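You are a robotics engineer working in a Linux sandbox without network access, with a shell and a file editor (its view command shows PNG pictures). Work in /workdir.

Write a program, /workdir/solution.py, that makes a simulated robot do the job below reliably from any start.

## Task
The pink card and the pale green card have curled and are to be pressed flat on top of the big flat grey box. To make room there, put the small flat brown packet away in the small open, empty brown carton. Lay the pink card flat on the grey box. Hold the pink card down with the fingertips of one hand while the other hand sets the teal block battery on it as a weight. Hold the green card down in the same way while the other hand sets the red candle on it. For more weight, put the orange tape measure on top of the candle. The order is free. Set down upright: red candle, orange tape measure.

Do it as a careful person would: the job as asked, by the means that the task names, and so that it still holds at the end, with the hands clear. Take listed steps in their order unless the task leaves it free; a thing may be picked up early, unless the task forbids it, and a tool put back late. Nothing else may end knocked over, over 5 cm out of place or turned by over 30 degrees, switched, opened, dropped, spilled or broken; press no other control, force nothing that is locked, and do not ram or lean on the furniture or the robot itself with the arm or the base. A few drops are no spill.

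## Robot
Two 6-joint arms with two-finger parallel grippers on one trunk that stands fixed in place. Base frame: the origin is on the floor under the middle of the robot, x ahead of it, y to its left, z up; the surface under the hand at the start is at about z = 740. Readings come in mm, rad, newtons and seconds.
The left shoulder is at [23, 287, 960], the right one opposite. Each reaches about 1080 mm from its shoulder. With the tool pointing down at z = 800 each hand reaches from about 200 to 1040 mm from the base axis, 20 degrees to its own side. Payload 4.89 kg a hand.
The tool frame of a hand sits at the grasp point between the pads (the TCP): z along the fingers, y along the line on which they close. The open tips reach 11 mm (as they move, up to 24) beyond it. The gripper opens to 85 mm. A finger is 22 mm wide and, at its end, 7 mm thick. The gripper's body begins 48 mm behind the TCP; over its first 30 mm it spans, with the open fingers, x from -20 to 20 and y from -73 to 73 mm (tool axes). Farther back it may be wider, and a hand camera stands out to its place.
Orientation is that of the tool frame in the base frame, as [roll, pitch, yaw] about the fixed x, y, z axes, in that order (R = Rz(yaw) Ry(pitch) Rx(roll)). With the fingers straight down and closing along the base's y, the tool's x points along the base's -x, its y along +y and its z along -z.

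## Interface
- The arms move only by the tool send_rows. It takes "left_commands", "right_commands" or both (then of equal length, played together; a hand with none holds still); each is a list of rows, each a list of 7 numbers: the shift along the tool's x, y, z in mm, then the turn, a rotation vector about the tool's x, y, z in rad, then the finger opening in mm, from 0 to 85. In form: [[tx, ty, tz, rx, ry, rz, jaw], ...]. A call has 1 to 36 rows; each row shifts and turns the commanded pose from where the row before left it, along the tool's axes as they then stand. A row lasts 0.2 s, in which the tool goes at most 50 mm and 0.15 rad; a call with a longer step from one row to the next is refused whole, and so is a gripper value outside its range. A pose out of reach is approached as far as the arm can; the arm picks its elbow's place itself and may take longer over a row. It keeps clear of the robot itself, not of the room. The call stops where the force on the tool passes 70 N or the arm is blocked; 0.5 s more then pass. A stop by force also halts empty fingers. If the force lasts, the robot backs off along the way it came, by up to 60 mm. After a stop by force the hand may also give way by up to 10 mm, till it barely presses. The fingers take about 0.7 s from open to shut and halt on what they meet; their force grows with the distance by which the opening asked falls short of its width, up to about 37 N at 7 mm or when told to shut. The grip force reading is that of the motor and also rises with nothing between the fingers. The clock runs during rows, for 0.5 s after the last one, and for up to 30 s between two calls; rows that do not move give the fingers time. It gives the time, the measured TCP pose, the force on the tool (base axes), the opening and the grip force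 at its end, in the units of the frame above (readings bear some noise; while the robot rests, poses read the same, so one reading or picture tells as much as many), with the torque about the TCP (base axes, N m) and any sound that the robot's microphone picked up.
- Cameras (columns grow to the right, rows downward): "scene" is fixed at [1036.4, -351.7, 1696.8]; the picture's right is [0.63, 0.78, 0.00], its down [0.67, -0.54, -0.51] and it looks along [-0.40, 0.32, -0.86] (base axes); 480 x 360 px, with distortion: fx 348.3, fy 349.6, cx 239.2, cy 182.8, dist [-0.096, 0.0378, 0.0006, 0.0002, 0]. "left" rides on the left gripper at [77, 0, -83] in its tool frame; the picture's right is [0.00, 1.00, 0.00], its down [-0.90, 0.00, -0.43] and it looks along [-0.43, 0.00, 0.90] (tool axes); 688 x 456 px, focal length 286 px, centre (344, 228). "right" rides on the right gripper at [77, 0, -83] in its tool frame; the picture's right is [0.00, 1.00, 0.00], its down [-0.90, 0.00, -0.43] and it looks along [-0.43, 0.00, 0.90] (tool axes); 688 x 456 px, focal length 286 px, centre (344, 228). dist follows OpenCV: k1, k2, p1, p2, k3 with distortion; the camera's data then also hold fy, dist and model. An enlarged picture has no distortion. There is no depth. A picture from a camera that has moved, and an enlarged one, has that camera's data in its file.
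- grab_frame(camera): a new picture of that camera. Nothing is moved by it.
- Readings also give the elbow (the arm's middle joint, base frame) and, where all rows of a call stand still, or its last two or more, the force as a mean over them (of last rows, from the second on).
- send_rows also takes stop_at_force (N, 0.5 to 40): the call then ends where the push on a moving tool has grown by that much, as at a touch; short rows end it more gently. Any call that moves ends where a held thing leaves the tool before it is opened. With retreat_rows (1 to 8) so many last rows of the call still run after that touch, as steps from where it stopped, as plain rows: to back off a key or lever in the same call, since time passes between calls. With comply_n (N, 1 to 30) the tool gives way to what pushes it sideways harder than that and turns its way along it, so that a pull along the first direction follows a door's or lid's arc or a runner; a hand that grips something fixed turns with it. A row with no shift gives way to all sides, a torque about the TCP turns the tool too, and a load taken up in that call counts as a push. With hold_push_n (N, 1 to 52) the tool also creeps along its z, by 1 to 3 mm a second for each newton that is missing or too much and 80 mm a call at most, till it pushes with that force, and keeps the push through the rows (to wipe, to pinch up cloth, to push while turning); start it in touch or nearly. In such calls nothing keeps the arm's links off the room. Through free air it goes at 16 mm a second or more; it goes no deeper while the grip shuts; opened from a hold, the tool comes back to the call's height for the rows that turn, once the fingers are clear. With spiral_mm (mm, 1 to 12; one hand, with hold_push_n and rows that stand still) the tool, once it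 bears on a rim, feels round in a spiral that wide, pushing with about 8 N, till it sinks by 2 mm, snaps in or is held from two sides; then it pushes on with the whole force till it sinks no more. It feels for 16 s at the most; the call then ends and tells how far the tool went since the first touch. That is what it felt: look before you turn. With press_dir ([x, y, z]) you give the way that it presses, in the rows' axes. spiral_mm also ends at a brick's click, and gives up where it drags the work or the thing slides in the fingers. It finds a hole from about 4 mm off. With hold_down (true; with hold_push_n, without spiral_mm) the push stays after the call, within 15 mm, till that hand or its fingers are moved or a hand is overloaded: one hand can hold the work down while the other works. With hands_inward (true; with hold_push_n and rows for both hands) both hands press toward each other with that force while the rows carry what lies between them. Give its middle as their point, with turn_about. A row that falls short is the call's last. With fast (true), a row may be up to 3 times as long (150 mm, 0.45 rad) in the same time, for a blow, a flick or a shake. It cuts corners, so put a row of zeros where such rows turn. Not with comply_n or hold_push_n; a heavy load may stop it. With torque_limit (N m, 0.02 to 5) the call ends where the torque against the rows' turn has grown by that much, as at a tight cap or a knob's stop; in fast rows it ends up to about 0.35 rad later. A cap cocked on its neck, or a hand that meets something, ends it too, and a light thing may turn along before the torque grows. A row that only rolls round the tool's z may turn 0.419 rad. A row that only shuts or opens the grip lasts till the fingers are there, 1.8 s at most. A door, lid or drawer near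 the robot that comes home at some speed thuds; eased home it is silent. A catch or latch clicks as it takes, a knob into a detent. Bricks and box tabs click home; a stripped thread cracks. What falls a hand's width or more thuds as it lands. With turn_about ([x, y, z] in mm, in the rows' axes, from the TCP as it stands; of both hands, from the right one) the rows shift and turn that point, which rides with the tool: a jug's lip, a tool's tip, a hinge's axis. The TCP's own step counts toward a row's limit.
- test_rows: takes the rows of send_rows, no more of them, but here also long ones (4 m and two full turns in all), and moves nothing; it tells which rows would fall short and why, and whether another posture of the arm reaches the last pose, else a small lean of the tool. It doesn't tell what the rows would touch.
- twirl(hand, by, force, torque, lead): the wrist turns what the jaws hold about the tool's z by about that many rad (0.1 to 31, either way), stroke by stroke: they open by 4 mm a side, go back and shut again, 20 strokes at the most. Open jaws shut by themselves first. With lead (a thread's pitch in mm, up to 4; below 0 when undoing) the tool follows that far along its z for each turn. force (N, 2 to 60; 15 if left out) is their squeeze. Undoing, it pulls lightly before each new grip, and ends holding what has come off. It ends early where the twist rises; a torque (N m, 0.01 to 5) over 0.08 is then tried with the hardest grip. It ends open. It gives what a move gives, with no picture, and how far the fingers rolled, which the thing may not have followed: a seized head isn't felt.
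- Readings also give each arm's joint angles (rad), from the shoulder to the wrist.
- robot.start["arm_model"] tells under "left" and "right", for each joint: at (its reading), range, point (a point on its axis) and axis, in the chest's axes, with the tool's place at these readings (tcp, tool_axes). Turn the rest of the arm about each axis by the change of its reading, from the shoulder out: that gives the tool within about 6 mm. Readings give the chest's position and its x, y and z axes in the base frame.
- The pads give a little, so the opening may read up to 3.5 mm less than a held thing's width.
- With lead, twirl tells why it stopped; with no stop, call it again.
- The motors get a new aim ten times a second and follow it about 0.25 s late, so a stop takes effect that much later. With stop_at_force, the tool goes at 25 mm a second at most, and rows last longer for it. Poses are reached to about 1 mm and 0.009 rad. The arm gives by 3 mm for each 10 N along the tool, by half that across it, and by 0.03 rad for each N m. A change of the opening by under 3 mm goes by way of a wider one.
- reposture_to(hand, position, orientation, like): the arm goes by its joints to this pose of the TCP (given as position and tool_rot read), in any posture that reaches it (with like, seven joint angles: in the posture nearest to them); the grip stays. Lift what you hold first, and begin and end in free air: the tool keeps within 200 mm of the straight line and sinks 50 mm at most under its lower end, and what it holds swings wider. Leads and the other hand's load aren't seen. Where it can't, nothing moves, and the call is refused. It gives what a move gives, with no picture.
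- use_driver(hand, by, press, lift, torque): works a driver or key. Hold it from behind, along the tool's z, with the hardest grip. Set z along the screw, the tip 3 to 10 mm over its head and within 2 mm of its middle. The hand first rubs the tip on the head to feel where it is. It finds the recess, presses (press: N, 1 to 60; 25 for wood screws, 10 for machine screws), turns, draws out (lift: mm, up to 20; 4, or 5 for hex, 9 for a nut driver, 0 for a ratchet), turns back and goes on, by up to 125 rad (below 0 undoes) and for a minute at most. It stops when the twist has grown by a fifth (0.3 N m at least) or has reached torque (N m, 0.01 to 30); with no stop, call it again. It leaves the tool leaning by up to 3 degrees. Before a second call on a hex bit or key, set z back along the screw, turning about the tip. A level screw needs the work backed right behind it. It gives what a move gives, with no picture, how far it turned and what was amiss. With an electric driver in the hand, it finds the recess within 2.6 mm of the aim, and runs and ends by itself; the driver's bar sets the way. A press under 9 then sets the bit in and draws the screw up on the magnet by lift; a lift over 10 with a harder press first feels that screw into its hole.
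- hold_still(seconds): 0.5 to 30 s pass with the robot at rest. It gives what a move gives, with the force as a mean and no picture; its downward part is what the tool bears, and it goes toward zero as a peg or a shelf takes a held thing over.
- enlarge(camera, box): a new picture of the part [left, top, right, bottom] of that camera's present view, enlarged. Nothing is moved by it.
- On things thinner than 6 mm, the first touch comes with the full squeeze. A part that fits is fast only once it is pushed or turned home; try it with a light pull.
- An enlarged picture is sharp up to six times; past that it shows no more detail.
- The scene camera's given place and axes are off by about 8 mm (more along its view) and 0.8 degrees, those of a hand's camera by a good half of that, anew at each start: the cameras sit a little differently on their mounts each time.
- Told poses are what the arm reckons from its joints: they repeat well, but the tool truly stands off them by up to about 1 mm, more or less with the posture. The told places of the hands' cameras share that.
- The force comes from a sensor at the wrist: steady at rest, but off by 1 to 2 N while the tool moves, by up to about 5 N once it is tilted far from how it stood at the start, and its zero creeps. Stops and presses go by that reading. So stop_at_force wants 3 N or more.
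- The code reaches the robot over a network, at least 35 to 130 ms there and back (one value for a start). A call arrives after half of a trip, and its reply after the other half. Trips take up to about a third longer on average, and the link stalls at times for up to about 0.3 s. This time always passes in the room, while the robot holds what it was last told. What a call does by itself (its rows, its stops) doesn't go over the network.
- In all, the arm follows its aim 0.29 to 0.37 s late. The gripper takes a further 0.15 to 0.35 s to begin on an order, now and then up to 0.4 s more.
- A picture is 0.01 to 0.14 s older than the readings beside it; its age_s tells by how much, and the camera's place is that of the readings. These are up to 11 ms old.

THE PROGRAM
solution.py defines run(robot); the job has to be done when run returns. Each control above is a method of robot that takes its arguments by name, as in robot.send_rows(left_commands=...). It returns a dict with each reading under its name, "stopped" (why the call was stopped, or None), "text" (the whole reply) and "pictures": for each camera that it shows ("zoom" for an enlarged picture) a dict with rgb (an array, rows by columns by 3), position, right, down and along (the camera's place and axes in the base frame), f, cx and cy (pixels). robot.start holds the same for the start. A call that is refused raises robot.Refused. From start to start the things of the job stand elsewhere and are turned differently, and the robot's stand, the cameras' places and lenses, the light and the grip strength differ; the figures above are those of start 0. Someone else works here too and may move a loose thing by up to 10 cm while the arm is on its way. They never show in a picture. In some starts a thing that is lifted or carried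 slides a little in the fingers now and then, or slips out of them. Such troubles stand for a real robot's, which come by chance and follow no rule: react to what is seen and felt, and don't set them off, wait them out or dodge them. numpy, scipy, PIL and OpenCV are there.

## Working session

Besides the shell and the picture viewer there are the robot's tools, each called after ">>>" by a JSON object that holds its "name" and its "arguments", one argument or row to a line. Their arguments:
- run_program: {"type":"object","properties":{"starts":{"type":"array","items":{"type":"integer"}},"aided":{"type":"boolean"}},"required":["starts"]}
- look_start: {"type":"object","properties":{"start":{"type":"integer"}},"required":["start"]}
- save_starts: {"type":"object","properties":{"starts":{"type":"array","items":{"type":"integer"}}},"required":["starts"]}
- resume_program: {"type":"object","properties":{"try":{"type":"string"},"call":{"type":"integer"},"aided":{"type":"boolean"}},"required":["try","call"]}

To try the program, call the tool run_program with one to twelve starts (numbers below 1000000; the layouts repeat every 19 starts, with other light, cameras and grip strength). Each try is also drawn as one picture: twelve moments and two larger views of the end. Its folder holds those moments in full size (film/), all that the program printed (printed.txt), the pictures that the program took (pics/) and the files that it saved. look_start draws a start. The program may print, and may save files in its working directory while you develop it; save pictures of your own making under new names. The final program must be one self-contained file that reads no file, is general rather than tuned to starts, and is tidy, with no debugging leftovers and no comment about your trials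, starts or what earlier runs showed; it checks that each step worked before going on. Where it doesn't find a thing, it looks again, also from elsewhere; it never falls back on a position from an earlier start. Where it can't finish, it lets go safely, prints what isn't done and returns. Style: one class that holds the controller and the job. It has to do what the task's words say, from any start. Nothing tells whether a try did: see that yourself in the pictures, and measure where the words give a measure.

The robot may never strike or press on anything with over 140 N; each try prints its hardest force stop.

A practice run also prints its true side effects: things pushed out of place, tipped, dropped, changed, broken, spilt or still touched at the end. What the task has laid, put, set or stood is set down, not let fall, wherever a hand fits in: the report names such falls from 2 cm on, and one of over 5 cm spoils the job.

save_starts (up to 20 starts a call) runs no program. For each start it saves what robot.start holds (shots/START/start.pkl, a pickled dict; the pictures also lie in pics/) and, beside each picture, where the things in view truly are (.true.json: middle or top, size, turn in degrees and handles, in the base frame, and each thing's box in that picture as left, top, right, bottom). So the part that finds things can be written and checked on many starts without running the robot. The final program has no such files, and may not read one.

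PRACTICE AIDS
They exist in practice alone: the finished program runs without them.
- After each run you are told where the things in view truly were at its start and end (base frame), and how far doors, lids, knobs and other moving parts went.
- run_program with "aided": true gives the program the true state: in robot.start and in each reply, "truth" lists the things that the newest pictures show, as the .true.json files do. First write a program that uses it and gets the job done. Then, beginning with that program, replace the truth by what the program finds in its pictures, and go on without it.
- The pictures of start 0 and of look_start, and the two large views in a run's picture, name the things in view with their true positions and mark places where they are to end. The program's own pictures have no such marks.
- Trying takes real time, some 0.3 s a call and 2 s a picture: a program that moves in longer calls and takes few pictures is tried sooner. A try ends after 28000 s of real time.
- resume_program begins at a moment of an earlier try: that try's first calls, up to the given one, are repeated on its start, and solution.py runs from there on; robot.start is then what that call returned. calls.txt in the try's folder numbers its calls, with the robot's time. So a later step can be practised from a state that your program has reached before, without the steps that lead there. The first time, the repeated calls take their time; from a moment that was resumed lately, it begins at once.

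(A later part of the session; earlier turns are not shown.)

View /workdir/dev/a.png

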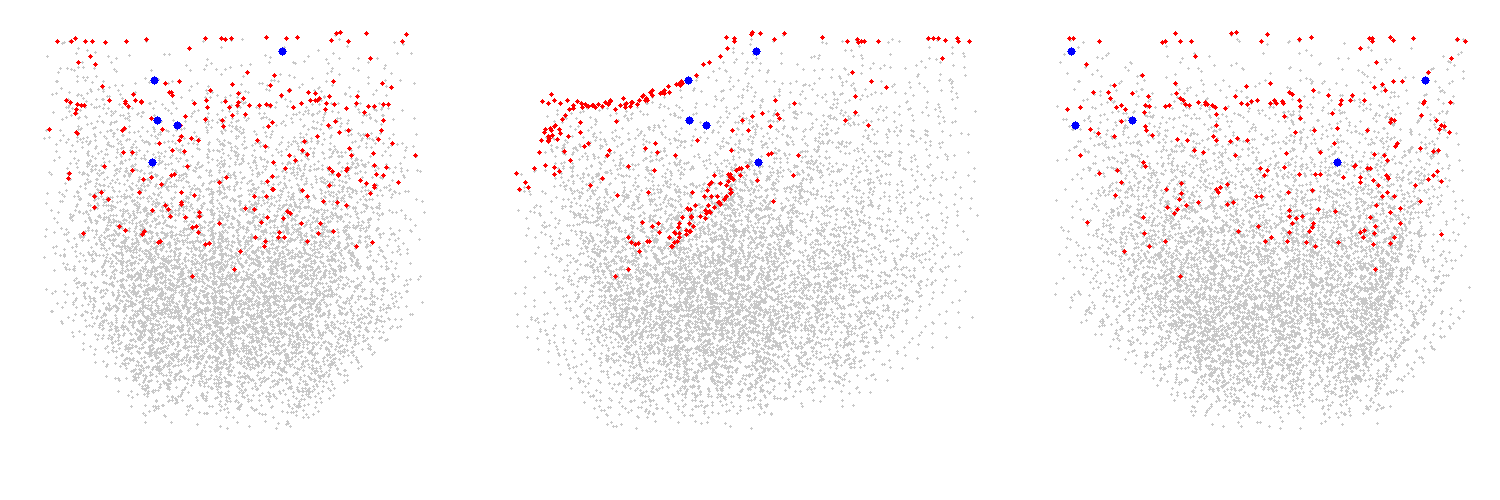

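```bash
cd /workdir && wc -l dev/core.py && sed -n 1,420p dev/core.py
```

```text
1389 dev/core.py
"""Presses two cards flat on the grey box under weights, after clearing the box.

Lengths are in mm, angles in rad, poses are 4 x 4 matrices in the base frame.
"""
from functools import partial
from itertools import product

import cv2
import numpy as np
from scipy import ndimage
from scipy.optimize import least_squares
from scipy.spatial import cKDTree
from scipy.spatial.transform import Rotation

inv, norm, deg = np.linalg.inv, np.linalg.norm, np.radians

# The robot: link lengths, the stand, and the balls (x, y, z, radius) that enclose each link.
SIDE = {"left": 1, "right": -1}
OTHER = {"left": "right", "right": "left"}
SHOULDER = np.array([60.0, 420.0, 960.0])
UPPER_ARM, FOREARM, WRIST_OFFSET, WRIST, HAND = 425.0, 392.0, 134.0, 100.0, 242.0
STAND = [((40, 0, 760), (240, 1100, 76)), ((10, 0, 1300), (50, 50, 1100))]
SHOULDER_BALLS = [(0, 0, -110, 68), (0, 0, -50, 62), (0, 0, 5, 64), (0, -70, 0, 62), (0, -150, 0, 64)]
UPPER_BALLS = [(0, -138, z, 50) for z in range(70, 400, 71)] + [(0, -150, 425, 64), (0, -70, 425, 60)]
FORE_BALLS = ([(0, -7, 0, 60)] + [(0, -7, z, 45) for z in range(56, 350, 56)]
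              + [(0, 12, 392, 46), (0, -30, 392, 45), (0, -80, 392, 43)])
WRIST_BALLS = [(-18, 0, 0, 46), (45, 0, 0, 44)]
HAND_BALLS = [(0, 0, -260, 46), (0, 0, -212, 44), (0, 0, -165, 44), (0, 0, -120, 44),
              (0, 18, -76, 24), (0, -18, -76, 24), (52, 0, -108, 14), (82, 0, -94, 23)]
ARM = len(SHOULDER_BALLS + UPPER_BALLS + FORE_BALLS + WRIST_BALLS)
PADS = 12
FINGER_HALF_WIDTH = 11.0
CAMERA = np.array([77.0, 0.0, -83.0])
DOWN = np.diag([-1.0, 1.0, -1.0, 1.0])

# The things: size (long, across, high), corner radius, and ranges of hue, saturation and brightness.
TABLE = 740.0
BOX, CARTON, WALL = np.array([300.0, 260.0, 90.0]), np.array([200.0, 110.0, 100.0]), 4.0
BOX_TOP, CARTON_RIM = TABLE + BOX[2], TABLE + CARTON[2]
THINGS = {
    "packet": dict(size=(105, 60, 18), round=0, colour=((20, 40), (0.22, 0.60), (0.55, 9))),
    "pink card": dict(size=(127, 76, 1), round=0, colour=((-65, -12), (0.16, 0.60), (0.60, 9))),
    "green card": dict(size=(127, 76, 1), round=0, colour=((110, 200), (0.06, 0.24), (0.70, 9))),
    "battery": dict(size=(45, 26, 17), round=2, colour=((168, 212), (0.22, 1), (0.25, 9))),
    "candle": dict(size=(60, 60, 70), round=2, colour=((-20, 12), (0.42, 1), (0.15, 9))),
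    "tape measure": dict(size=(60, 36, 68), round=11, colour=((18, 42), (0.60, 1), (0.38, 9))),
}
CARTON_INSIDE = ((12, 44), (0.50, 1), (0.06, 0.55))
BASES = {"battery": "pink card", "candle": "green card", "tape measure": "candle"}
TRIES = 5

# Where a hand looks from to map the table: x, y to its own side, z, forward tilt and turn in degrees.
SURVEY = [(450, 220, 1290, -15, 0), (360, 290, 1320, -10, -20), (460, 370, 1290, -15, 15),
          (380, 460, 1320, -5, -10), (480, 550, 1300, -5, 10), (590, 540, 1320, 15, 0),
          (710, 470, 1300, 25, -20), (620, 380, 1320, 20, 10), (740, 290, 1300, 25, -10),
          (620, 210, 1300, 10, -25)]
MAP_ORIGIN, MAP_SHAPE, MAP_CELL = np.array([200.0, -1200.0, 740.0]), (144, 300, 70), 8.0


def shift(x=0.0, y=0.0, z=0.0):
    """Pure shifts; the arguments may be arrays."""
    offset = np.stack(np.broadcast_arrays(x, y, z), -1)
    pose = np.zeros(offset.shape[:-1] + (4, 4)) + np.eye(4)
    pose[..., :3, 3] = offset
    return pose


def turn(axis, angle):
    """Pure turns about axis 0, 1 or 2; the angle may be an array."""
    pose = np.zeros(np.shape(angle) + (4, 4)) + np.eye(4)
    i, j = (axis + 1) % 3, (axis + 2) % 3
    pose[..., i, i] = pose[..., j, j] = np.cos(angle)
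    pose[..., j, i], pose[..., i, j] = np.sin(angle), -np.sin(angle)
    return pose


def screw(six):
    """The pose given by a shift and a rotation vector."""
    pose = shift(*six[:3])
    pose[:3, :3] = Rotation.from_rotvec(six[3:]).as_matrix()
    return pose


def pointing(yaw, tilt):
    """Tool axes with a level closing line and the fingers tilted from straight down toward yaw."""
    return turn(2, yaw) @ turn(1, -np.asarray(tilt)) @ DOWN


def place(pose, points):
    """Points given in the frame of a pose (or of many poses), in the base frame."""
    return np.asarray(points) @ np.swapaxes(pose[..., :3, :3], -1, -2) + pose[..., None, :3, 3]


def combinations(*values):
    """Every combination of the values, as one flat array for each argument."""
    return [a.ravel() for a in np.meshgrid(*values, indexing="ij")]


def box_distance(points, pose, size):
    """Signed distance from points to a box."""
    beyond = np.abs((points - pose[:3, 3]) @ pose[:3, :3]) - np.asarray(size) / 2
    return norm(np.maximum(beyond, 0), axis=-1) + np.minimum(beyond.max(-1), 0)


def ball_distance(balls, others):
    """For each ball, the gap to the nearest of the others."""
    a, b = balls[..., :3], others[:, :3]
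    squared = (a * a).sum(-1)[..., None] - 2 * a @ b.T + (b * b).sum(-1)
    return (np.sqrt(np.maximum(squared, 0)) - others[:, 3]).min(-1) - balls[..., 3]


def fingertip(gap):
    """How far the fingertips reach beyond the TCP at an opening."""
    return np.sqrt(57.15 ** 2 - (gap / 2 - 4.9) ** 2) - 32.6


def way_in(name):
    """How far the tool goes along the fingers as it comes to a thing or leaves it."""
    return 39 + 0.55 * THINGS[name]["size"][2]


def corners(name):
    """Points whose convex hull is the thing, in its own frame."""
    half, radius = np.array(THINGS[name]["size"]) / 2, THINGS[name]["round"]
    if name == "candle":
        angle, z = combinations(np.arange(24) * np.pi / 12, [1 - half[2], half[2] - 1])
        return np.stack([half[0] * np.cos(angle), half[0] * np.sin(angle), z], -1)
    signs = np.array(list(product((-1, 1), repeat=3)))
    if not radius:
        return signs * half
    outward = np.array(list(product((0, 1), repeat=3))[1:])
    return (signs[:, None] * (half - radius + radius * outward / norm(outward, axis=1)[:, None])).reshape(-1, 3)


class CardPresser:
    """Controls both arms and does the job. A step that goes wrong raises RuntimeError."""

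    def __init__(self, robot):
        self.robot = robot
        self.reading = dict(robot.start)
        self.limits = {hand: np.delete(robot.start["arm_model"][hand]["range"], 2, axis=0) for hand in SIDE}
        self.jaw = {hand: 85.0 for hand in SIDE}
        self.held = {hand: None for hand in SIDE}
        self.mount = {hand: np.eye(4) for hand in SIDE}
        self.white = {}
        self.at = {}
        self.origin = {}
        self.box = self.carton = self.clutter = None
        self.walls = []
        self.centre = np.array([450.0, 0.0])
        self.rounds = 0
        self.daring = 1.0
        self.done = {"green card"}

    # ---------------------------------------------------------------- the arms' geometry

    def tool(self, hand):
        pose = shift(*self.reading[hand + "_position"])
        pose[:3, :3] = Rotation.from_euler("xyz", self.reading[hand + "_tool_rot"]).as_matrix()
        return pose

    def joints(self, hand):
        return np.delete(self.reading[hand + "_joint angles"], 2)

    def gap(self, hand):
        return float(np.clip(self.reading[hand + "_finger_gap"], 0, 85))

    @staticmethod
    def links(hand, q):
        """Poses of the shoulder, upper arm, forearm, wrist and tool."""
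        side, q = SIDE[hand], np.moveaxis(q, -1, 0)
        shoulder = shift(*SHOULDER * (1, side, 1)) @ turn(2, -side * q[0])
        upper = shoulder @ turn(1, q[1])
        fore = upper @ shift(z=UPPER_ARM) @ turn(1, q[2])
        wrist = fore @ shift(0, -side * WRIST_OFFSET, FOREARM) @ turn(1, -q[3])
        flange = wrist @ shift(WRIST) @ turn(0, side * (q[4] - np.pi / 2)) @ turn(2, side * q[5])
        return shoulder, upper, fore, wrist, flange @ DOWN @ shift(z=HAND)

    @staticmethod
    def solve(hand, pose, flip=1):
        """Joint angles for tool poses, with the wrist bent one way (flip 1) or the other (-1); NaN out of reach."""
        side = SIDE[hand]
        x, y, z = np.moveaxis(pose[..., :3, 3] - HAND * pose[..., :3, 2] - SHOULDER * (1, side, 1), -1, 0)
        with np.errstate(invalid="ignore"):
            heading = np.arctan2(y, x) + side * np.arcsin(WRIST_OFFSET / np.hypot(x, y))
            m = turn(2, -heading) @ pose @ DOWN
            pitch = np.arctan2(flip * m[..., 0, 2], flip * m[..., 2, 2])
            out = np.sqrt(x * x + y * y - WRIST_OFFSET ** 2) - WRIST * np.cos(pitch)
            up = z + WRIST * np.sin(pitch)
            elbow = np.arccos((out ** 2 + up ** 2 - UPPER_ARM ** 2 - FOREARM ** 2) / (2 * UPPER_ARM * FOREARM))
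            lift = np.arctan2(out, up) - np.arctan2(FOREARM * np.sin(elbow), UPPER_ARM + FOREARM * np.cos(elbow))
            return np.stack([-side * heading, lift, elbow, (lift + elbow - pitch + 1.3) % (2 * np.pi) - 1.3,
                             flip * np.arccos(side * m[..., 1, 2]),
                             side * np.arctan2(flip * m[..., 1, 0], flip * m[..., 1, 1])], -1)

    @staticmethod
    def finger_balls(gap):
        """Balls round the finger linkages and, last, the pads, in the tool frame."""
        half, tip = gap / 2, fingertip(gap)
        swing = 0.718 - np.arcsin((half - 4.9) / 57.15)
        knuckle = np.array([0, 30.6 + 31.7 * np.cos(swing - 0.12), -84 + 31.7 * np.sin(swing - 0.12), 10])
        joint = np.array([0, half + 26, tip - 50, 11])
        links = [knuckle, (2 * knuckle + joint) / 3, (knuckle + 2 * joint) / 3, joint]
        links += [(x, half + 8, tip - 46, 10) for x in (-10, 10)]
        links += [(x, half / 2 + 10, tip / 2 - 62, 10) for x in (-10, 10)]
        pads = [(x * (11 - r), half + r, tip - back, r) for x in (-1, 1) for back, r in ((4, 4), (16, 7), (30, 7))]
        return np.vstack([np.array(part) * (1, side, 1, 1) for part in (links, pads) for side in (-1, 1)])

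    def balls(self, hand, q=None, gap=None):
        """Balls that enclose an arm, for one posture or many; by default as it stands."""
        frames = self.links(hand, self.joints(hand) if q is None else q)
        gripper = np.vstack([HAND_BALLS, self.finger_balls(self.gap(hand) if gap is None else gap)])
        parts = [np.array(part) * (1, SIDE[hand], 1, 1)
                 for part in (SHOULDER_BALLS, UPPER_BALLS, FORE_BALLS, WRIST_BALLS, gripper)]
        centres = np.concatenate([place(frame, part[:, :3]) for frame, part in zip(frames, parts)], -2)
        radii = np.broadcast_to(np.vstack(parts)[:, 3:], centres.shape[:-1] + (1,))
        return np.concatenate([centres, radii], -1)

    def load_balls(self, hand, q=None):
        """Balls on the outline of what the hand holds."""
        name, grasp = self.held[hand]
        points = np.array(list(product((-0.47, 0, 0.47), repeat=3))) * THINGS[name]["size"]
        centres = place(self.links(hand, self.joints(hand) if q is None else q)[-1] @ inv(grasp), points)
        return np.concatenate([centres, np.full(centres.shape[:-1] + (1,), 4.0)], -1)

    def body(self, hand):
        """Balls round an arm as it stands, with its load."""
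        return np.vstack([self.balls(hand)] + ([self.load_balls(hand)] if self.held[hand] else []))

    # ---------------------------------------------------------------- clearance

    def solids(self, things):
        """Poses and sizes of all that has a known shape."""
        return ([(shift(*middle), size) for middle, size in STAND] + [(self.box @ shift(z=-BOX[2] / 2), BOX)]
                + [(self.carton @ pose, size) for pose, size in self.walls]
                + [(pose, THINGS[name]["size"]) for name, pose in things.items()])

    def without(self, name):
        return {other: pose for other, pose in self.at.items() if other != name}

    def room(self, balls, things=None):
        """Gaps from balls to the mapped clutter, and to the surfaces whose shape is known."""
        points, radii = balls[..., :3], balls[..., 3]
        cells = np.moveaxis((points - MAP_ORIGIN) / MAP_CELL, -1, 0)
        clutter = ndimage.map_coordinates(self.clutter, cells, order=1, mode="nearest")
        known = points[..., 2] - TABLE
        for pose, size in self.solids(self.at if things is None else things):
            near = (np.abs(points - pose[:3, 3]) < np.abs(pose[:3, :3]) @ size / 2 + 110).all(-1)
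            known[near] = np.minimum(known[near], box_distance(points[near], pose, size))
        return clutter - radii, known - radii

    def risk(self, hand, q, gap, things=None, others=None, touch=False, spare=0.0, loaded=False):
        """How near each posture comes to anything: near 0 is roomy, 1 is tight.

        With touch the pads are meant to meet something; spare widens all margins.
        """
        balls = self.balls(hand, q, gap)
        arm, moving = balls[:, :ARM], balls[:, len(SHOULDER_BALLS) + 2:-PADS if touch else None]
        if loaded:
            moving = np.concatenate([moving, self.load_balls(hand, q)], 1)
        size = np.clip(moving[0, :, 3], 4, 45)
        clutter, known = self.room(moving, things)
        terms = [(size / 8 + spare - clutter) / (6 + size / 3),
                 (np.minimum(0.75 * size - 4.5, 10) + spare - known) / (0.6 + size / 4)]
        if others is not None:
            terms.append((10 + spare - ball_distance(np.hstack([arm[:, :5], moving]), others).min(1, keepdims=True)) / 14)
        own, gripper = arm[:, :-5], balls[:, ARM + 2:ARM + len(HAND_BALLS) + 1]
        apart = norm(gripper[:, :, None, :3] - own[:, None, :, :3], axis=-1) - gripper[:, :, 3:] - own[:, None, :, 3]
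        terms.append((8 - apart.min(2)) / 8)
        return np.exp(np.minimum(3 * np.concatenate(terms, 1), 60)).sum(1) ** (1 / 3)

    def rate(self, hand, poses, gap, penalty=0.0, after=None, **how):
        """Rates runs of tool poses (step, option) that follow on a posture, each with the wrist bent both ways.

        Returns the usable ones, best first, as (cost, option, joint angles of each step).
        """
        penalty = np.broadcast_to(penalty, poses.shape[1])
        options = np.flatnonzero(penalty < np.inf)
        q = np.concatenate([self.solve(hand, poses[:, options], flip) for flip in (1, -1)], 1)
        options = np.tile(options, 2)
        low, high = self.limits[hand].T
        slack = np.minimum(q - low, high - q)
        slack[..., 2] = np.minimum(slack[..., 2], q[..., 2] - 0.2)
        slack[..., 4] = np.minimum(slack[..., 4] - 0.1, np.abs(q[..., 4]) - 0.25)
        slack = slack.min((0, 2))
        usable = np.flatnonzero((slack > 0.05) & (np.ptp(q, axis=0).max(-1) < 1.2))
        after = self.joints(hand) if after is None else after
        cost = (penalty[options] + 0.6 * np.exp(-slack / 0.15) + 0.04 * np.abs(q[0] - after).sum(-1)
                + 0.3 * (q[0, :, 4] < 0) + 0.4 * (q[0, :, 4] * after[4] < 0) + np.maximum(q[0, :, 0] - 0.5, 0))
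        worst = np.zeros(len(cost))
        for step in q[::-1]:
            if len(usable):
                worst[usable] = np.maximum(worst[usable], self.risk(hand, step[usable], gap, **how))
                usable = usable[worst[usable] < 1.5 * self.daring]
        cost += 2 * worst * (1 + worst)
        return [(cost[i], options[i], q[:, i]) for i in usable[np.argsort(cost[usable])]]

    # ---------------------------------------------------------------- moving

    def rows(self, hand, poses):
        steps = inv(np.concatenate([self.tool(hand)[None], poses[:-1]])) @ poses
        return np.c_[steps[:, :3, 3], Rotation.from_matrix(steps[:, :3, :3]).as_rotvec(),
                     np.full(len(steps), self.jaw[hand])]

    def send(self, paths, **options):
        """Moves the hands through the poses given for each; returns why it was stopped, or None."""
        for first in range(0, len(next(iter(paths.values()))), 36):
            commands = {hand + "_commands": self.rows(hand, poses[first:first + 36]).tolist()
                        for hand, poses in paths.items()}
            reply = self.robot.send_rows(**commands, **options)
            self.reading.update(reply)
            self.check_loads()
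            if reply["stopped"]:
                return reply["stopped"]
        return None

    def gripping(self, hand):
        return self.gap(hand) > self.jaw[hand] + 1.2

    def check_loads(self):
        """Notices a thing that has left the fingers, and takes it to lie about under them."""
        for hand, load in self.held.items():
            if load and not self.gripping(hand):
                name, spot = load[0], (self.tool(hand) @ inv(load[1]))[:3, 3]
                level = BOX_TOP if self.on_box(spot) else TABLE
                self.at[name], self.held[hand] = shift(*spot[:2], level + THINGS[name]["size"][2] / 2), None
                raise RuntimeError(f"the {name} slipped out of the fingers")

    def line(self, hand, goal, step=25.0, **options):
        """Moves the tool straight to a pose; returns why it was stopped, or None."""
        start = self.tool(hand)
        way = goal[:3, 3] - start[:3, 3]
        spin = Rotation.from_matrix(start[:3, :3].T @ goal[:3, :3]).as_rotvec()
        count = int(max(norm(way) / step, norm(spin) / 0.08)) + 1
        poses = [shift(*way * k) @ start @ screw(np.r_[0, 0, 0, spin * k]) for k in np.arange(1, count + 1) / count]
        return self.send({hand: np.array(poses)}, **options)

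    def reach(self, hand, goal, step=25.0):
        """A straight move that has to arrive."""
        stopped = self.line(hand, goal, step)
        if norm(self.tool(hand)[:3, 3] - goal[:3, 3]) > 8:
            raise RuntimeError(f"the {hand} hand did not arrive ({stopped or 'it fell short'})")

    def set_jaw(self, hand, opening):
        self.jaw[hand] = float(np.clip(opening, 0, 85))
        self.send({hand: self.tool(hand)[None]})

    def sample(self, hand, route, step):
        """Postures along straight stretches in joint space, no more than a row apart."""
        dense = np.vstack([np.linspace(a, b, 80) for a, b in zip(route, route[1:])])
        poses = self.links(hand, dense)[-1]
        moves = inv(poses[:-1]) @ poses[1:]
        effort = np.max([norm(moves[:, :3, 3], axis=1) / step,
                         Rotation.from_matrix(moves[:, :3, :3]).magnitude() / (0.003 * step),
                         np.abs(np.diff(dense, axis=0)).max(1) / (0.004 * step)], 0)
        along = np.r_[0, np.cumsum(effort + 1e-9)]
        marks = np.linspace(0, along[-1], int(along[-1]) + 2)
        return np.stack([np.interp(marks, along, column) for column in dense.T], -1)

    def stretch_risk(self, hand, start, end, others, gap):
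        q = self.sample(hand, [start, end], 20.0)
        return self.risk(hand, q, gap, others=others, spare=10.0, loaded=bool(self.held[hand])), len(q)

    def route(self, hand, goal):
        """Corner postures of a clear way to a goal posture, or None."""
        others = self.body(OTHER[hand])
        start, gap = self.joints(hand), max(self.gap(hand), self.jaw[hand] if not self.held[hand] else 0)
        low, high = self.limits[hand].T
        rated = {}

        def detours(q):
            pose = self.links(hand, q)[-1]
            inward = SHOULDER[:2] * (1, SIDE[hand]) - pose[:2, 3]
            back, up = combinations([0, 0.25], [60, 140, 240, 340])
            lifted = self.solve(hand, shift(*np.outer(inward, back), up) @ pose, np.sign(q[4]))
            swung = [q - (0, k, 0, k, 0, 0) for k in (0.3, 0.7)]
            return [q] + [p for p in [*lifted, *swung] if np.all((low < p) & (p < high)) and np.abs(p - q).max() < 1.5]

        def cost(way):
            total = 0.0
            for a, b in zip(way, way[1:]):
                key = a.tobytes() + b.tobytes()
                if key not in rated:
                    risks, length = self.stretch_risk(hand, a, b, others, gap)
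                    ends = [risks[i] for i, q in ((0, a), (-1, b)) if q is start or q is goal]
                    excess = max(risks.max() - 1.05 * max(ends + [0]), 0)
                    rated[key] = np.inf if excess > 0 and risks.max() > 1 else length + 10 * np.minimum(risks, 2) @ np.minimum(risks, 2)
                total += rated[key]
                if total == np.inf:
                    break
            return total

        ways = [[start, a, b, goal] for a in detours(start) for b in detours(goal)]
        ways.sort(key=lambda way: np.abs(np.diff(way, axis=0))[:, :3].sum())
        clear = []
        for way in ways:
            if cost(way) < np.inf:
                clear.append(way)
            if len(clear) == 12:
                break
        noise = np.random.default_rng(0).normal(size=(60, 6)) * (0.4, 0.3, 0.4, 0.6, 0.5, 0.8) - (0, 0.3, 0.1, 0, 0, 0)
        for k, offset in enumerate([] if clear else noise):
            way = ways[k % len(ways)]
            way = way[:2] + [np.clip((way[1] + way[2]) / 2 + offset, low + 0.2, high - 0.2)] + way[2:]
            if cost(way) < np.inf:
                return way
        return min(clear, key=cost, default=None)

    def travel(self, hand, goal, then=(), alone=False):
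        """Takes an arm to a posture by a clear way.

        Unless it is to go alone, the other arm first makes room for it and for the postures in then.
        """
        other, needed = OTHER[hand], np.vstack([goal, *then])
        way = self.route(hand, goal) if alone or self.apart(hand, needed) > 35 else None
        for mover in () if alone else (other, hand, other):
            if way is None:
                self.make_way(mover, needed if mover == other else None)
                way = self.route(hand, goal) if self.apart(hand, needed) > 20 else None
        if way is None:
```

```bash
cd /workdir && sed -n 420,860p dev/core.py
```

```text
        if way is None:
            raise RuntimeError(f"no clear way for the {hand} arm")
        self.follow(hand, way)

    def apart(self, hand, postures):
        """The least gap between an arm in these postures and the other as it stands."""
        return ball_distance(self.balls(hand, postures, 85.0), self.body(OTHER[hand])).min()

    def make_way(self, hand, needed=None):
        """Draws an arm back to its own side, well clear of the postures that the other needs."""
        other = OTHER[hand]
        x, y, z, yaw = combinations([280, 380, 480], np.arange(250, 800, 110), [1020, 1140, 1260], [-1.6, -0.8, 0, 0.8, 1.6])
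        poses = turn(2, yaw) @ self.tool(hand) if self.held[hand] else pointing(yaw, 0)
        poses[:, :3, 3] = np.c_[x, SIDE[hand] * y, z]
        postures = [self.joints(other)] if needed is None else self.sample(other, [self.joints(other), *needed], 120.0)
        swept = self.balls(other, np.array(postures))[:, 7:ARM + len(HAND_BALLS) + 4].reshape(-1, 4)
        options = self.rate(hand, poses[None], self.gap(hand), np.abs(y - 450) / 1000, spare=25.0, loaded=bool(self.held[hand]))
        spots = [(cost + np.exp((60 - ball_distance(self.balls(hand, q[0])[7:], swept).min()) / 40), q[0])
                 for cost, _, q in options[:150]]
        for _, q in sorted(spots, key=lambda spot: spot[0])[:4]:
            way = self.route(hand, q)
            if way is not None:
                self.follow(hand, way)
                return

    def follow(self, hand, way):
        """Runs a way in rows; where the wrist passes straight, the arm goes by its joints."""
        q = self.sample(hand, way, 40.0)[1:]
        while len(q):
            straight = np.abs(q[:, 4]) < 0.2
            count = int(np.argmax(straight)) if straight.any() else len(q)
            if count:
                stopped = self.send({hand: self.links(hand, q[:count])[-1]})
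            else:
                count = int(np.argmin(straight)) + 1
                pose = self.links(hand, q[count - 1])[-1]
                reply = self.robot.reposture_to(
                    hand=hand, position=pose[:3, 3].tolist(), like=np.insert(q[count - 1], 2, 0).tolist(),
                    orientation=Rotation.from_matrix(pose[:3, :3]).as_euler("xyz").tolist())
                self.reading.update(reply)
                stopped = reply["stopped"]
            if np.abs(self.joints(hand) - q[count - 1]).max() > 0.12:
                raise RuntimeError(f"the {hand} arm did not arrive ({stopped or 'it fell short'})")
            q = q[count:]

    # ---------------------------------------------------------------- pictures

    def snap(self, hand):
        """A picture of a hand's camera, with its pose and the pixels that the robot leaves free."""
        return self.as_view(hand, self.robot.grab_frame(camera=hand)["pictures"][hand])

    def as_view(self, hand, picture):
        told = np.eye(4)
        told[:3] = np.stack([picture[key] for key in ("right", "down", "along", "position")], 1)
        lens = np.array([[picture["f"], 0, picture["cx"] - 0.5], [0, picture["f"], picture["cy"] - 0.5], [0, 0, 1]])
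        view = dict(hand=hand, rgb=picture["rgb"], told=told, pose=told @ self.mount[hand], lens=lens, blobs={})
        hidden = np.zeros(view["rgb"].shape[:2], np.uint8)
        for balls, own in ((self.balls(hand)[ARM + len(HAND_BALLS):], True), (self.balls(OTHER[hand]), False)):
            pixels, depths = self.project(view, balls[:, :3])
            for pixel, depth, radius in zip(pixels, depths, balls[:, 3]):
                if depth > radius:
                    cv2.circle(hidden, pixel.astype(int).tolist(), int(lens[0, 0] * (1.1 * radius + 3) / depth), 1, -1)
            if own:
                hidden = np.maximum.accumulate(hidden, axis=0)
                hidden[-32:] = 1
        view["free"] = 1 - hidden
        view["inner"] = cv2.erode(view["free"], np.ones((7, 7)), borderType=cv2.BORDER_CONSTANT, borderValue=0)
        return view

    @staticmethod
    def project(view, points):
        """Pixels and depths of points."""
        seen = (points - view["pose"][:3, 3]) @ view["pose"][:3, :3] @ view["lens"].T
        return seen[..., :2] / np.maximum(seen[..., 2:], 1), seen[..., 2]

    @staticmethod
    def ground(view, pixel, height):
        """Where the ray of a pixel meets a height."""
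        ray = view["pose"][:3, :3] @ inv(view["lens"]) @ np.r_[pixel, 1]
        return view["pose"][:3, 3] + ray * (height - view["pose"][2, 3]) / min(ray[2], -1e-3)

    def balance(self, hand, views):
        """Takes what is nearly grey in a camera's pictures as its white."""
        pixels = np.vstack([view["rgb"][::6, ::6].reshape(-1, 3) for view in views]).astype(float)
        top = pixels.max(1)
        grey = pixels[(np.ptp(pixels, axis=1) < 0.28 * top) & (top > 70) & (top < 245)]
        self.white[hand] = np.median(grey / grey.mean(1, keepdims=True), 0) * np.median(grey)

    def coloured(self, view, colour):
        """The free pixels within ranges of hue, saturation and brightness."""
        if "hsv" not in view:
            rgb = cv2.GaussianBlur((view["rgb"] / self.white[view["hand"]]).astype(np.float32), (0, 0), 1.0)
            view["hsv"] = cv2.cvtColor(rgb, cv2.COLOR_RGB2HSV)
            view["hsv"][..., 0] = (view["hsv"][..., 0] + 90) % 360 - 90
        low, high = np.array(colour, float).T
        return cv2.inRange(view["hsv"], low, high) & view["free"]

    def blobs(self, view, name):
        """Outlines of the patches that have a thing's colour."""
        if name not in view["blobs"]:
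            mask = cv2.morphologyEx(self.coloured(view, THINGS[name]["colour"]), cv2.MORPH_OPEN, np.ones((3, 3)))
            mask = cv2.morphologyEx(mask, cv2.MORPH_CLOSE, np.ones((5, 5)))
            outlines = cv2.findContours(mask, cv2.RETR_EXTERNAL, cv2.CHAIN_APPROX_NONE)[0]
            view["blobs"][name] = [outline[:, 0] for outline in outlines if cv2.contourArea(outline) > 30]
        return view["blobs"][name]

    @staticmethod
    def outside(pixels, shape):
        """How far pixels lie outside the convex hull of a shape's points (negative inside)."""
        hull = shape[cv2.convexHull(shape.astype(np.float32), returnPoints=False)[:, 0]].astype(float)
        edges = np.roll(hull, -1, 0) - hull
        normals = edges[:, ::-1] * (1, -1) / (norm(edges, axis=1)[:, None] + 1e-9)
        return (pixels @ normals.T - (hull * normals).sum(1)).max(1)

    # ---------------------------------------------------------------- finding things

    def sightings(self, name, views, pose, slack):
        """For each view that shows the thing about there: the view, its patch and points on its own edge."""
        found = []
        for view in views:
            shape, depth = self.project(view, place(pose, corners(name)))
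            if depth.min() < 30:
                continue
            reach = slack * view["lens"][0, 0] / depth.mean()
            parts = [blob for blob in self.blobs(view, name) if np.mean(self.outside(blob, shape) < reach) > 0.7]
            if parts:
                patch = np.vstack(parts)
                edge = patch[(self.outside(patch, patch) > -1.5) & (view["inner"][patch[:, 1], patch[:, 0]] > 0)]
                if len(edge) > 15:
                    found.append((view, patch, edge[np.linspace(0, len(edge) - 1, 48).astype(int)]))
        return found

    def overlap(self, name, pose, view, patch):
        """How well a patch and the thing's outline agree (0 to 1), and how much of the outline is in sight."""
        shape = cv2.convexHull(self.project(view, place(pose, corners(name)))[0].round().astype(np.int32))
        model, seen = (cv2.fillConvexPoly(np.zeros_like(view["free"]), hull, 1) & view["free"]
                       for hull in (shape, cv2.convexHull(patch)))
        area = cv2.countNonZero(model)
        return cv2.countNonZero(model & seen) / max(cv2.countNonZero(model | seen), 1), area / (cv2.contourArea(shape) + 1)

    def fit(self, name, views, pose, spread, axes=np.eye(3), slack=25.0):
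        """Fits a thing's outline to its patches, shifting and turning it by about spread along the axes.

        Returns the pose and the agreement in each view that shows enough of it.
        """
        spread, points = np.array(spread, float), corners(name)
        frame = shift(*pose[:3, 3])
        frame[:3, :3] = axes
        free, rest = spread > 0, inv(frame) @ pose

        def moved(x):
            six = np.zeros(6)
            six[free] = x * spread[free]
            return frame @ screw(six) @ rest

        def misfit(x, seen):
            shape, errors = place(moved(x), points), [0.7 * x]
            for view, _, edge in seen:
                pixels, depth = self.project(view, shape)
                errors.append((self.outside(edge, pixels) + 0.5) * np.sqrt(300 * max(depth.mean(), 30)) / view["lens"][0, 0])
            return np.concatenate(errors)

        x, seen = np.zeros(free.sum()), []
        for loss, reach in (("soft_l1", slack), ("cauchy", 10.0)):
            seen = self.sightings(name, views, moved(x), reach)
            if seen:
                x = least_squares(misfit, x, loss=loss, f_scale=1.5, args=(seen,), ftol=1e-3, max_nfev=25).x
        scores = [self.overlap(name, moved(x), view, patch) for view, patch, _ in seen]
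        return moved(x), [agreement for agreement, share in scores if share > 0.45]

    def on_box(self, point, margin=0.0):
        return bool((np.abs(place(inv(self.box), [point])[0, :2]) < BOX[:2] / 2 - margin).all())

    def rests(self, name):
        """The ways a thing may rest: its axes and the height of its middle."""
        levels = [TABLE, BOX_TOP]
        if name == "tape measure":
            levels.append(BOX_TOP + THINGS["candle"]["size"][2] + 1)
        ways = [(np.eye(4), level + THINGS[name]["size"][2] / 2) for level in levels]
        if name == "pink card":
            ways.append((turn(1, 1e-3), BOX_TOP + 20))
        return ways

    @staticmethod
    def freedom(name, pose):
        """How far a fit may shift and turn a thing: only a card that lies askew may leave its level."""
        if name == "pink card" and pose[2, 2] < 1 - 1e-9:
            return 30, 30, 25, 0.2, 0.2, 0.8
        return 30, 30, 0, 0, 0, 0 if name == "candle" else 0.8

    def locate(self, name, views, near=None):
        """Finds a thing in the views by colour and shape and notes its pose; tells whether it did."""
        size = np.array(THINGS[name]["size"], float)
        largest = size.prod() / size.min()
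        guesses = []
        for axes, height in self.rests(name):
            spots = []
            for view in views:
                for blob in self.blobs(view, name):
                    hull = cv2.convexHull(blob)
                    spot = self.ground(view, (blob.min(0) + blob.max(0)) / 2, height)
                    area = cv2.contourArea(hull) * (self.project(view, spot)[1] / view["lens"][0, 0]) ** 2
                    within = norm(spot[:2] - (self.centre if near is None else near[:2])) < (900 if near is None else 250)
                    borne = self.box is None or 0 < 1 - axes[2, 2] < 0.1 or self.on_box(spot) == (height > BOX_TOP)
                    if within and borne and 0.25 < area / largest < 2.6:
                        spots.append(spot)
            spots = np.reshape(spots, (-1, 3))
            for _ in range(2):
                if len(spots):
                    close = norm(spots[:, None] - spots, axis=-1) < 28
                    group = close[close.sum(1).argmax()]
                    guesses.append((group.sum(), shift(*np.median(spots[group], 0)), axes))
                    spots = spots[~group]
        most = max([count for count, _, _ in guesses], default=0)
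        best = (0.0, None)
        for count, spot, axes in guesses:
            if count < 0.4 * most:
                continue
            chosen = sorted((seen[0] for seen in self.sightings(name, views, spot @ axes, 45.0)),
                            key=lambda view: norm(view["pose"][:3, 3] - spot[:3, 3]))[:8]
            spread = self.freedom(name, axes)
            for yaw in (0, np.pi / 3, -np.pi / 3)[:3 if spread[5] else 1]:
                pose, scores = self.fit(name, chosen, spot @ turn(2, yaw) @ axes, spread, slack=45.0)
                merit = sum(max(score - 0.65, 0) for score in scores) * (0.9 if spread[2] else 1)
                if merit > best[0] and len(scores) >= min(len(views) // 4, 2):
                    best = (merit, pose)
        if best[1] is not None:
            self.at[name] = best[1]
        return best[1] is not None

    def track(self, name, views):
        """Corrects a thing's pose from new views, or finds it nearby; tells whether it was seen."""
        pose, scores = self.fit(name, views, self.at[name], self.freedom(name, self.at[name]))
        if max(scores, default=0) > 0.8:
            self.at[name] = pose
            return True
        return self.locate(name, views, near=self.at[name][:3, 3])

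    def overhead(self, view, image, xs, ys, height):
        """An image of a view laid on a level grid, and the weight that it deserves there."""
        pixels, depth = self.project(view, np.stack(np.broadcast_arrays(xs[:, None], ys, height), -1))
        u, v = np.moveaxis(pixels.astype(np.float32), -1, 0)
        weight = cv2.remap(view["inner"], u, v, cv2.INTER_NEAREST) * (depth > 50) / np.maximum(depth, 50) ** 2
        return cv2.remap(image, u, v, cv2.INTER_LINEAR), weight

    def rectangle(self, views, size, height, middle, reach, yaws):
        """The level rectangle near a point whose sides lie best on edges in the views: its pose and score."""
        cell, (long, across) = 2.0, np.round(np.asarray(size[:2]) / 4).astype(int)
        span = int((reach + norm(size[:2]) / 2) / cell) + 2
        steps = np.arange(-span, span + 1) * cell
        edges, total = 0.0, 1e-12
        for view in views:
            light = np.log(view["rgb"].astype(np.float32).mean(2) + 12)
            image, weight = self.overhead(view, light, middle[0] + steps, middle[1] + steps, height)
            gx, gy = np.gradient(cv2.GaussianBlur(image, (0, 0), 0.8))
            edges = edges + np.stack([gx * gx, gx * gy, gy * gy], -1) * (weight / (gx * gx + gy * gy + 9e-4))[..., None]
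            total = total + weight[..., None]
        edges, best = (edges / total).astype(np.float32), (-1.0, None)
        inside = np.hypot(steps[:, None], steps) <= reach
        for yaw in yaws:
            c, s = np.cos(yaw), np.sin(yaw)
            level = cv2.warpAffine(edges, cv2.getRotationMatrix2D((span, span), -np.degrees(yaw), 1), edges.shape[:2])
            ends = cv2.blur(level @ np.float32([c * c, 2 * c * s, s * s]), (2 * across + 1, 1))
            sides = cv2.blur(level @ np.float32([s * s, -2 * c * s, c * c]), (1, 2 * long + 1))
            score = sum(np.sqrt(np.roll(ends, k * long, 0).clip(0)) + np.sqrt(np.roll(sides, k * across, 1).clip(0))
                        for k in (-1, 1)) * inside / 4
            i, j = np.unravel_index(score.argmax(), score.shape)
            if score[i, j] > best[0]:
                best = (score[i, j], shift(*middle[:2], height) @ turn(2, yaw) @ shift(steps[i], steps[j]))
        return best[1], best[0]

    def find_carton(self, views):
        """The carton's rim: round a dark brown patch that stays put at the rim's height from every side."""
        xs, ys = np.arange(250, 1100, 10.0), np.arange(-1000, 1000, 10.0)
        laid = [self.overhead(view, self.coloured(view, CARTON_INSIDE), xs, ys, CARTON_RIM) for view in views]
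        brown = sum(mask * weight for mask, weight in laid) / (sum(weight for _, weight in laid) + 1e-5)
        peak, rims = cv2.blur(brown, (7, 7)) - cv2.blur(brown, (31, 31)), []
        for _ in range(3):
            i, j = np.unravel_index(peak.argmax(), peak.shape)
            rims.append(self.rectangle(views, CARTON - WALL, CARTON_RIM, (xs[i], ys[j]), 90, deg(np.arange(0, 180, 3))))
            peak[np.hypot(xs[:, None] - xs[i], ys - ys[j]) < 150] = -1
        return max(rims, key=lambda rim: rim[1])

    # ---------------------------------------------------------------- mapping the table

    def calibrate(self, views):
        """Finds how each camera really sits on its hand, from features that several views share."""
        sift, features, pairs = cv2.SIFT_create(900, contrastThreshold=0.015), [], []
        for view in views:
            points, marks = sift.detectAndCompute(cv2.cvtColor(view["rgb"], cv2.COLOR_RGB2GRAY), view["inner"])
            rays = np.array([(p.pt[0] - 0.25, p.pt[1] - 0.25, 1) for p in points]) @ inv(view["lens"]).T
            features.append((rays / norm(rays, axis=1)[:, None], marks))
        told = np.array([view["told"] for view in views])
        for i, j in product(range(len(views)), repeat=2):
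            if i < j and 50 < norm(told[i, :3, 3] - told[j, :3, 3]) < 480:
                pairs += [(i, j, *features[i][0][a.queryIdx], *features[j][0][a.trainIdx])
                          for a, b in cv2.BFMatcher().knnMatch(features[i][1], features[j][1], k=2)
                          if a.distance < 0.7 * b.distance]
        pairs, spread = np.array(pairs), np.array([4, 4, 4, 0.007, 0.007, 0.007])

        def mounts(x):
            return {hand: screw(six * spread) for hand, six in zip(SIDE, x.reshape(2, 6))}

        def misfit(x, pairs):
            mount = mounts(x)
            first, second = (told @ np.array([mount[view["hand"]] for view in views]))[pairs[:, :2].T.astype(int)]
            a, b = (first[:, :3, :3] @ pairs[:, 2:5, None])[..., 0], (second[:, :3, :3] @ pairs[:, 5:, None])[..., 0]
            across_a, across_b = (np.cross(first[:, :3, 3] - second[:, :3, 3], ray) for ray in (a, b))
            return views[0]["lens"][0, 0] * (across_a * b).sum(1) / np.sqrt((across_a ** 2 + across_b ** 2).sum(1))

        x = np.zeros(12)
        for limit in (5.0, 1.5):
            good = pairs[np.abs(misfit(x, pairs)) < limit]
            x = least_squares(lambda x: np.r_[misfit(x, good), 1.5 * x], x, loss="soft_l1", f_scale=0.5).x
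        self.mount = mounts(x)
        for view in views:
            view["pose"] = view["told"] @ self.mount[view["hand"]]

    @staticmethod
    def depth_points(view, neighbours):
        """Points in space for the pixels of a view that its neighbours match at one depth only."""
        def small(image):
            return cv2.resize(image, None, fx=0.5, fy=0.5, interpolation=cv2.INTER_AREA)

        def mean(image):
            return cv2.blur(image, (5, 5))

        lens = np.array([[0.5, 0, -0.25], [0, 0.5, -0.25], [0, 0, 1]]) @ view["lens"]
        (image, usable), *rest = [(np.sqrt(small(v["rgb"].astype(np.float32).mean(2)) + 4), small(v["inner"]))
                                  for v in [view] + neighbours]
        average = mean(image)
        variance = mean(image * image) - average ** 2 + 0.01
        nearness = np.linspace(1 / 1500, 1 / 150, 110)
        match, count = np.zeros((2, len(nearness)) + image.shape, np.float32)
        for neighbour, (other, valid) in zip(neighbours, rest):
            between = inv(neighbour["pose"]) @ view["pose"]
            for k, near in enumerate(nearness):
                plane = lens @ (between[:3, :3] + np.outer(between[:3, 3], (0, 0, near))) @ inv(lens)
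                warped, seen = (cv2.warpPerspective(source, plane, image.shape[::-1], flags=kind | cv2.WARP_INVERSE_MAP)
                                for source, kind in ((other, cv2.INTER_LINEAR), (valid, cv2.INTER_NEAREST)))
                level = mean(warped)
                alike = 2 * (mean(warped * image) - level * average) / (mean(warped * warped) - level ** 2 + variance)
                match[k] += seen * np.maximum(alike, 0)
                count[k] += seen
        match /= np.maximum(count, 2)
        v, u = np.nonzero((match[1:-1].max(0) > 0.6) & (usable > 0))
        curves = match[:, v, u]
        k = curves[1:-1].argmax(0) + 1
        before, best, after = (curves[k + d, np.arange(len(k))] for d in (-1, 0, 1))
        sure = best - (curves * (np.abs(np.arange(len(nearness))[:, None] - k) > 3)).max(0) > 0.06
        between = np.clip((after - before) / np.maximum(2 * (2 * best - before - after), 1e-6), -0.5, 0.5)
        near = nearness[k] + between * (nearness[1] - nearness[0])
        return place(view["pose"], np.c_[u, v, np.ones(len(u))] @ inv(lens).T / near[:, None])[sure]

    def point_cloud(self, views):
        """Points above the table on which at least three views agree."""
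        clouds = []
        for view in views:
            same = [v for v in views if v is not view and v["hand"] == view["hand"]]
            same.sort(key=lambda v: norm(v["pose"][:3, 3] - view["pose"][:3, 3]))
            points = self.depth_points(view, same[:4])
            cells = (points - MAP_ORIGIN) / MAP_CELL
            clouds.append(points[((cells > (1, 1, 5)) & (cells < np.subtract(MAP_SHAPE, (1, 1, 8)))).all(1)])
        points = np.vstack(clouds)
        points = points[sum(cKDTree(cloud).query(points, distance_upper_bound=8)[0] < 8 for cloud in clouds) >= 3]
        return points[cKDTree(points).query(points, k=[12], distance_upper_bound=15)[0][:, 0] < 15]

    def carton_walls(self, points):
        """The carton's walls in its own frame, and each open flap as a plate from the rim to the edge seen over it."""
        local, walls = place(inv(self.carton), points), []
        for quarter in range(4):
            long, across = CARTON[:2] if quarter % 2 == 0 else CARTON[1::-1]
            rim = turn(2, quarter * np.pi / 2) @ shift(0, (across - WALL) / 2)
            walls.append((rim @ shift(z=-CARTON[2] / 2), (long, WALL, CARTON[2])))
            x, y, z = place(inv(rim), local).T
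            over = (np.abs(x) < long / 2 - 25) & (np.abs(y - 15) < 30) & (z > 40) & (z < 130)
            if over.sum() > long:
                out, up = np.median(y[over]), np.median(z[over]) + 5
                walls.append((rim @ shift(0, out / 2, up / 2) @ turn(0, -np.arctan2(out, up)), (long, 8, np.hypot(out, up))))
        return walls

    def build_map(self, points):
        """Keeps the box and the carton as shapes, and all that is no thing of the job as a distance field."""
        self.walls = self.carton_walls(points)
        known = [(self.box @ shift(z=-BOX[2] / 2 - 10), BOX, 24), (self.box, (*BOX[:2] - 30, 50), 18),
                 (self.carton @ shift(z=-CARTON[2] / 2), CARTON, 24)]
        known += [(self.carton @ pose, size, 20) for pose, size in self.walls]
        known += [(pose, THINGS[name]["size"], 24) for name, pose in self.at.items() if name != "pink card"]
        if "pink card" in self.at:
            known.append((self.at["pink card"] @ shift(self.raised_end() * 75), (30, 120, 160), 16))
        for pose, size, margin in known:
            points = points[box_distance(points, pose, size) > margin]
        cells = np.round((points - MAP_ORIGIN) / MAP_CELL).astype(int)
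        count = np.zeros(MAP_SHAPE)
        np.add.at(count, tuple(cells.T), 1)
        low = np.arange(MAP_SHAPE[2]) * MAP_CELL < 135
        count[low & (27 * ndimage.uniform_filter(count, 3) < 55)] = 0
        cluster = ndimage.label(count, np.ones((3, 3, 3)))[0]
        weight = np.bincount(cluster.ravel(), count.ravel())
        cells = np.argwhere(weight[cluster] >= np.where(low, 200, 45))
        heights = np.full(MAP_SHAPE[:2], -1)
        np.maximum.at(heights, (cells[:, 0], cells[:, 1]), cells[:, 2])
        tall = ndimage.grey_dilation(np.where(heights * MAP_CELL > 280, heights, -1), 3)
        for bridge in ((19, 1), (1, 19)):
            heights = np.maximum(heights, ndimage.grey_erosion(ndimage.grey_closing(tall, bridge), 3))
        self.clutter = MAP_CELL * ndimage.distance_transform_edt(np.arange(MAP_SHAPE[2]) > heights[..., None])

    def move_both(self, goals):
        """Takes both arms at once to postures high over the table."""
        count = max(len(self.sample(hand, [self.joints(hand), q], 42.0)) for hand, q in goals.items()) + 1
        stopped = self.send({hand: self.links(hand, np.linspace(self.joints(hand), q, count)[1:])[-1]
                             for hand, q in goals.items()})
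        if stopped:
            raise RuntimeError(f"the arms were stopped while looking round ({stopped})")

    def look_round(self):
        """Takes overlapping pictures of the whole work area from above."""
        views, aside = [], 60 * np.sin(self.rounds * np.array([2.0, 4.5]))
        self.rounds += 1
        for x, y, z, tilt, yaw in SURVEY:
            goals = {}
            for hand, side in SIDE.items():
                home = np.array([300, side * SHOULDER[1], z])
                spot = np.r_[(x, side * y) + aside + (self.centre - (435, 0)) * (0.6, 0.7), z]
                spots = home + np.linspace(1, 0, 30)[:, None] * (spot - home)
                q = self.solve(hand, shift(*spots.T) @ pointing(side * deg(yaw), deg(tilt)))
                goals[hand] = q[np.argmax(q[:, 2] > 0.45)]
            if self.clutter is not None and not views:
                for hand, q in goals.items():
                    self.travel(hand, q)
            self.move_both(goals)
            views += self.glance()
        return views

    def get_bearings(self):
        """Raises the hands and takes the middle of the work area from a first look."""
        self.move_both({hand: self.solve(hand, shift(z=1250 - self.tool(hand)[2, 3]) @ self.tool(hand))
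                        for hand in SIDE})
        views = self.glance()
        for view in views:
            self.balance(view["hand"], [view])
```

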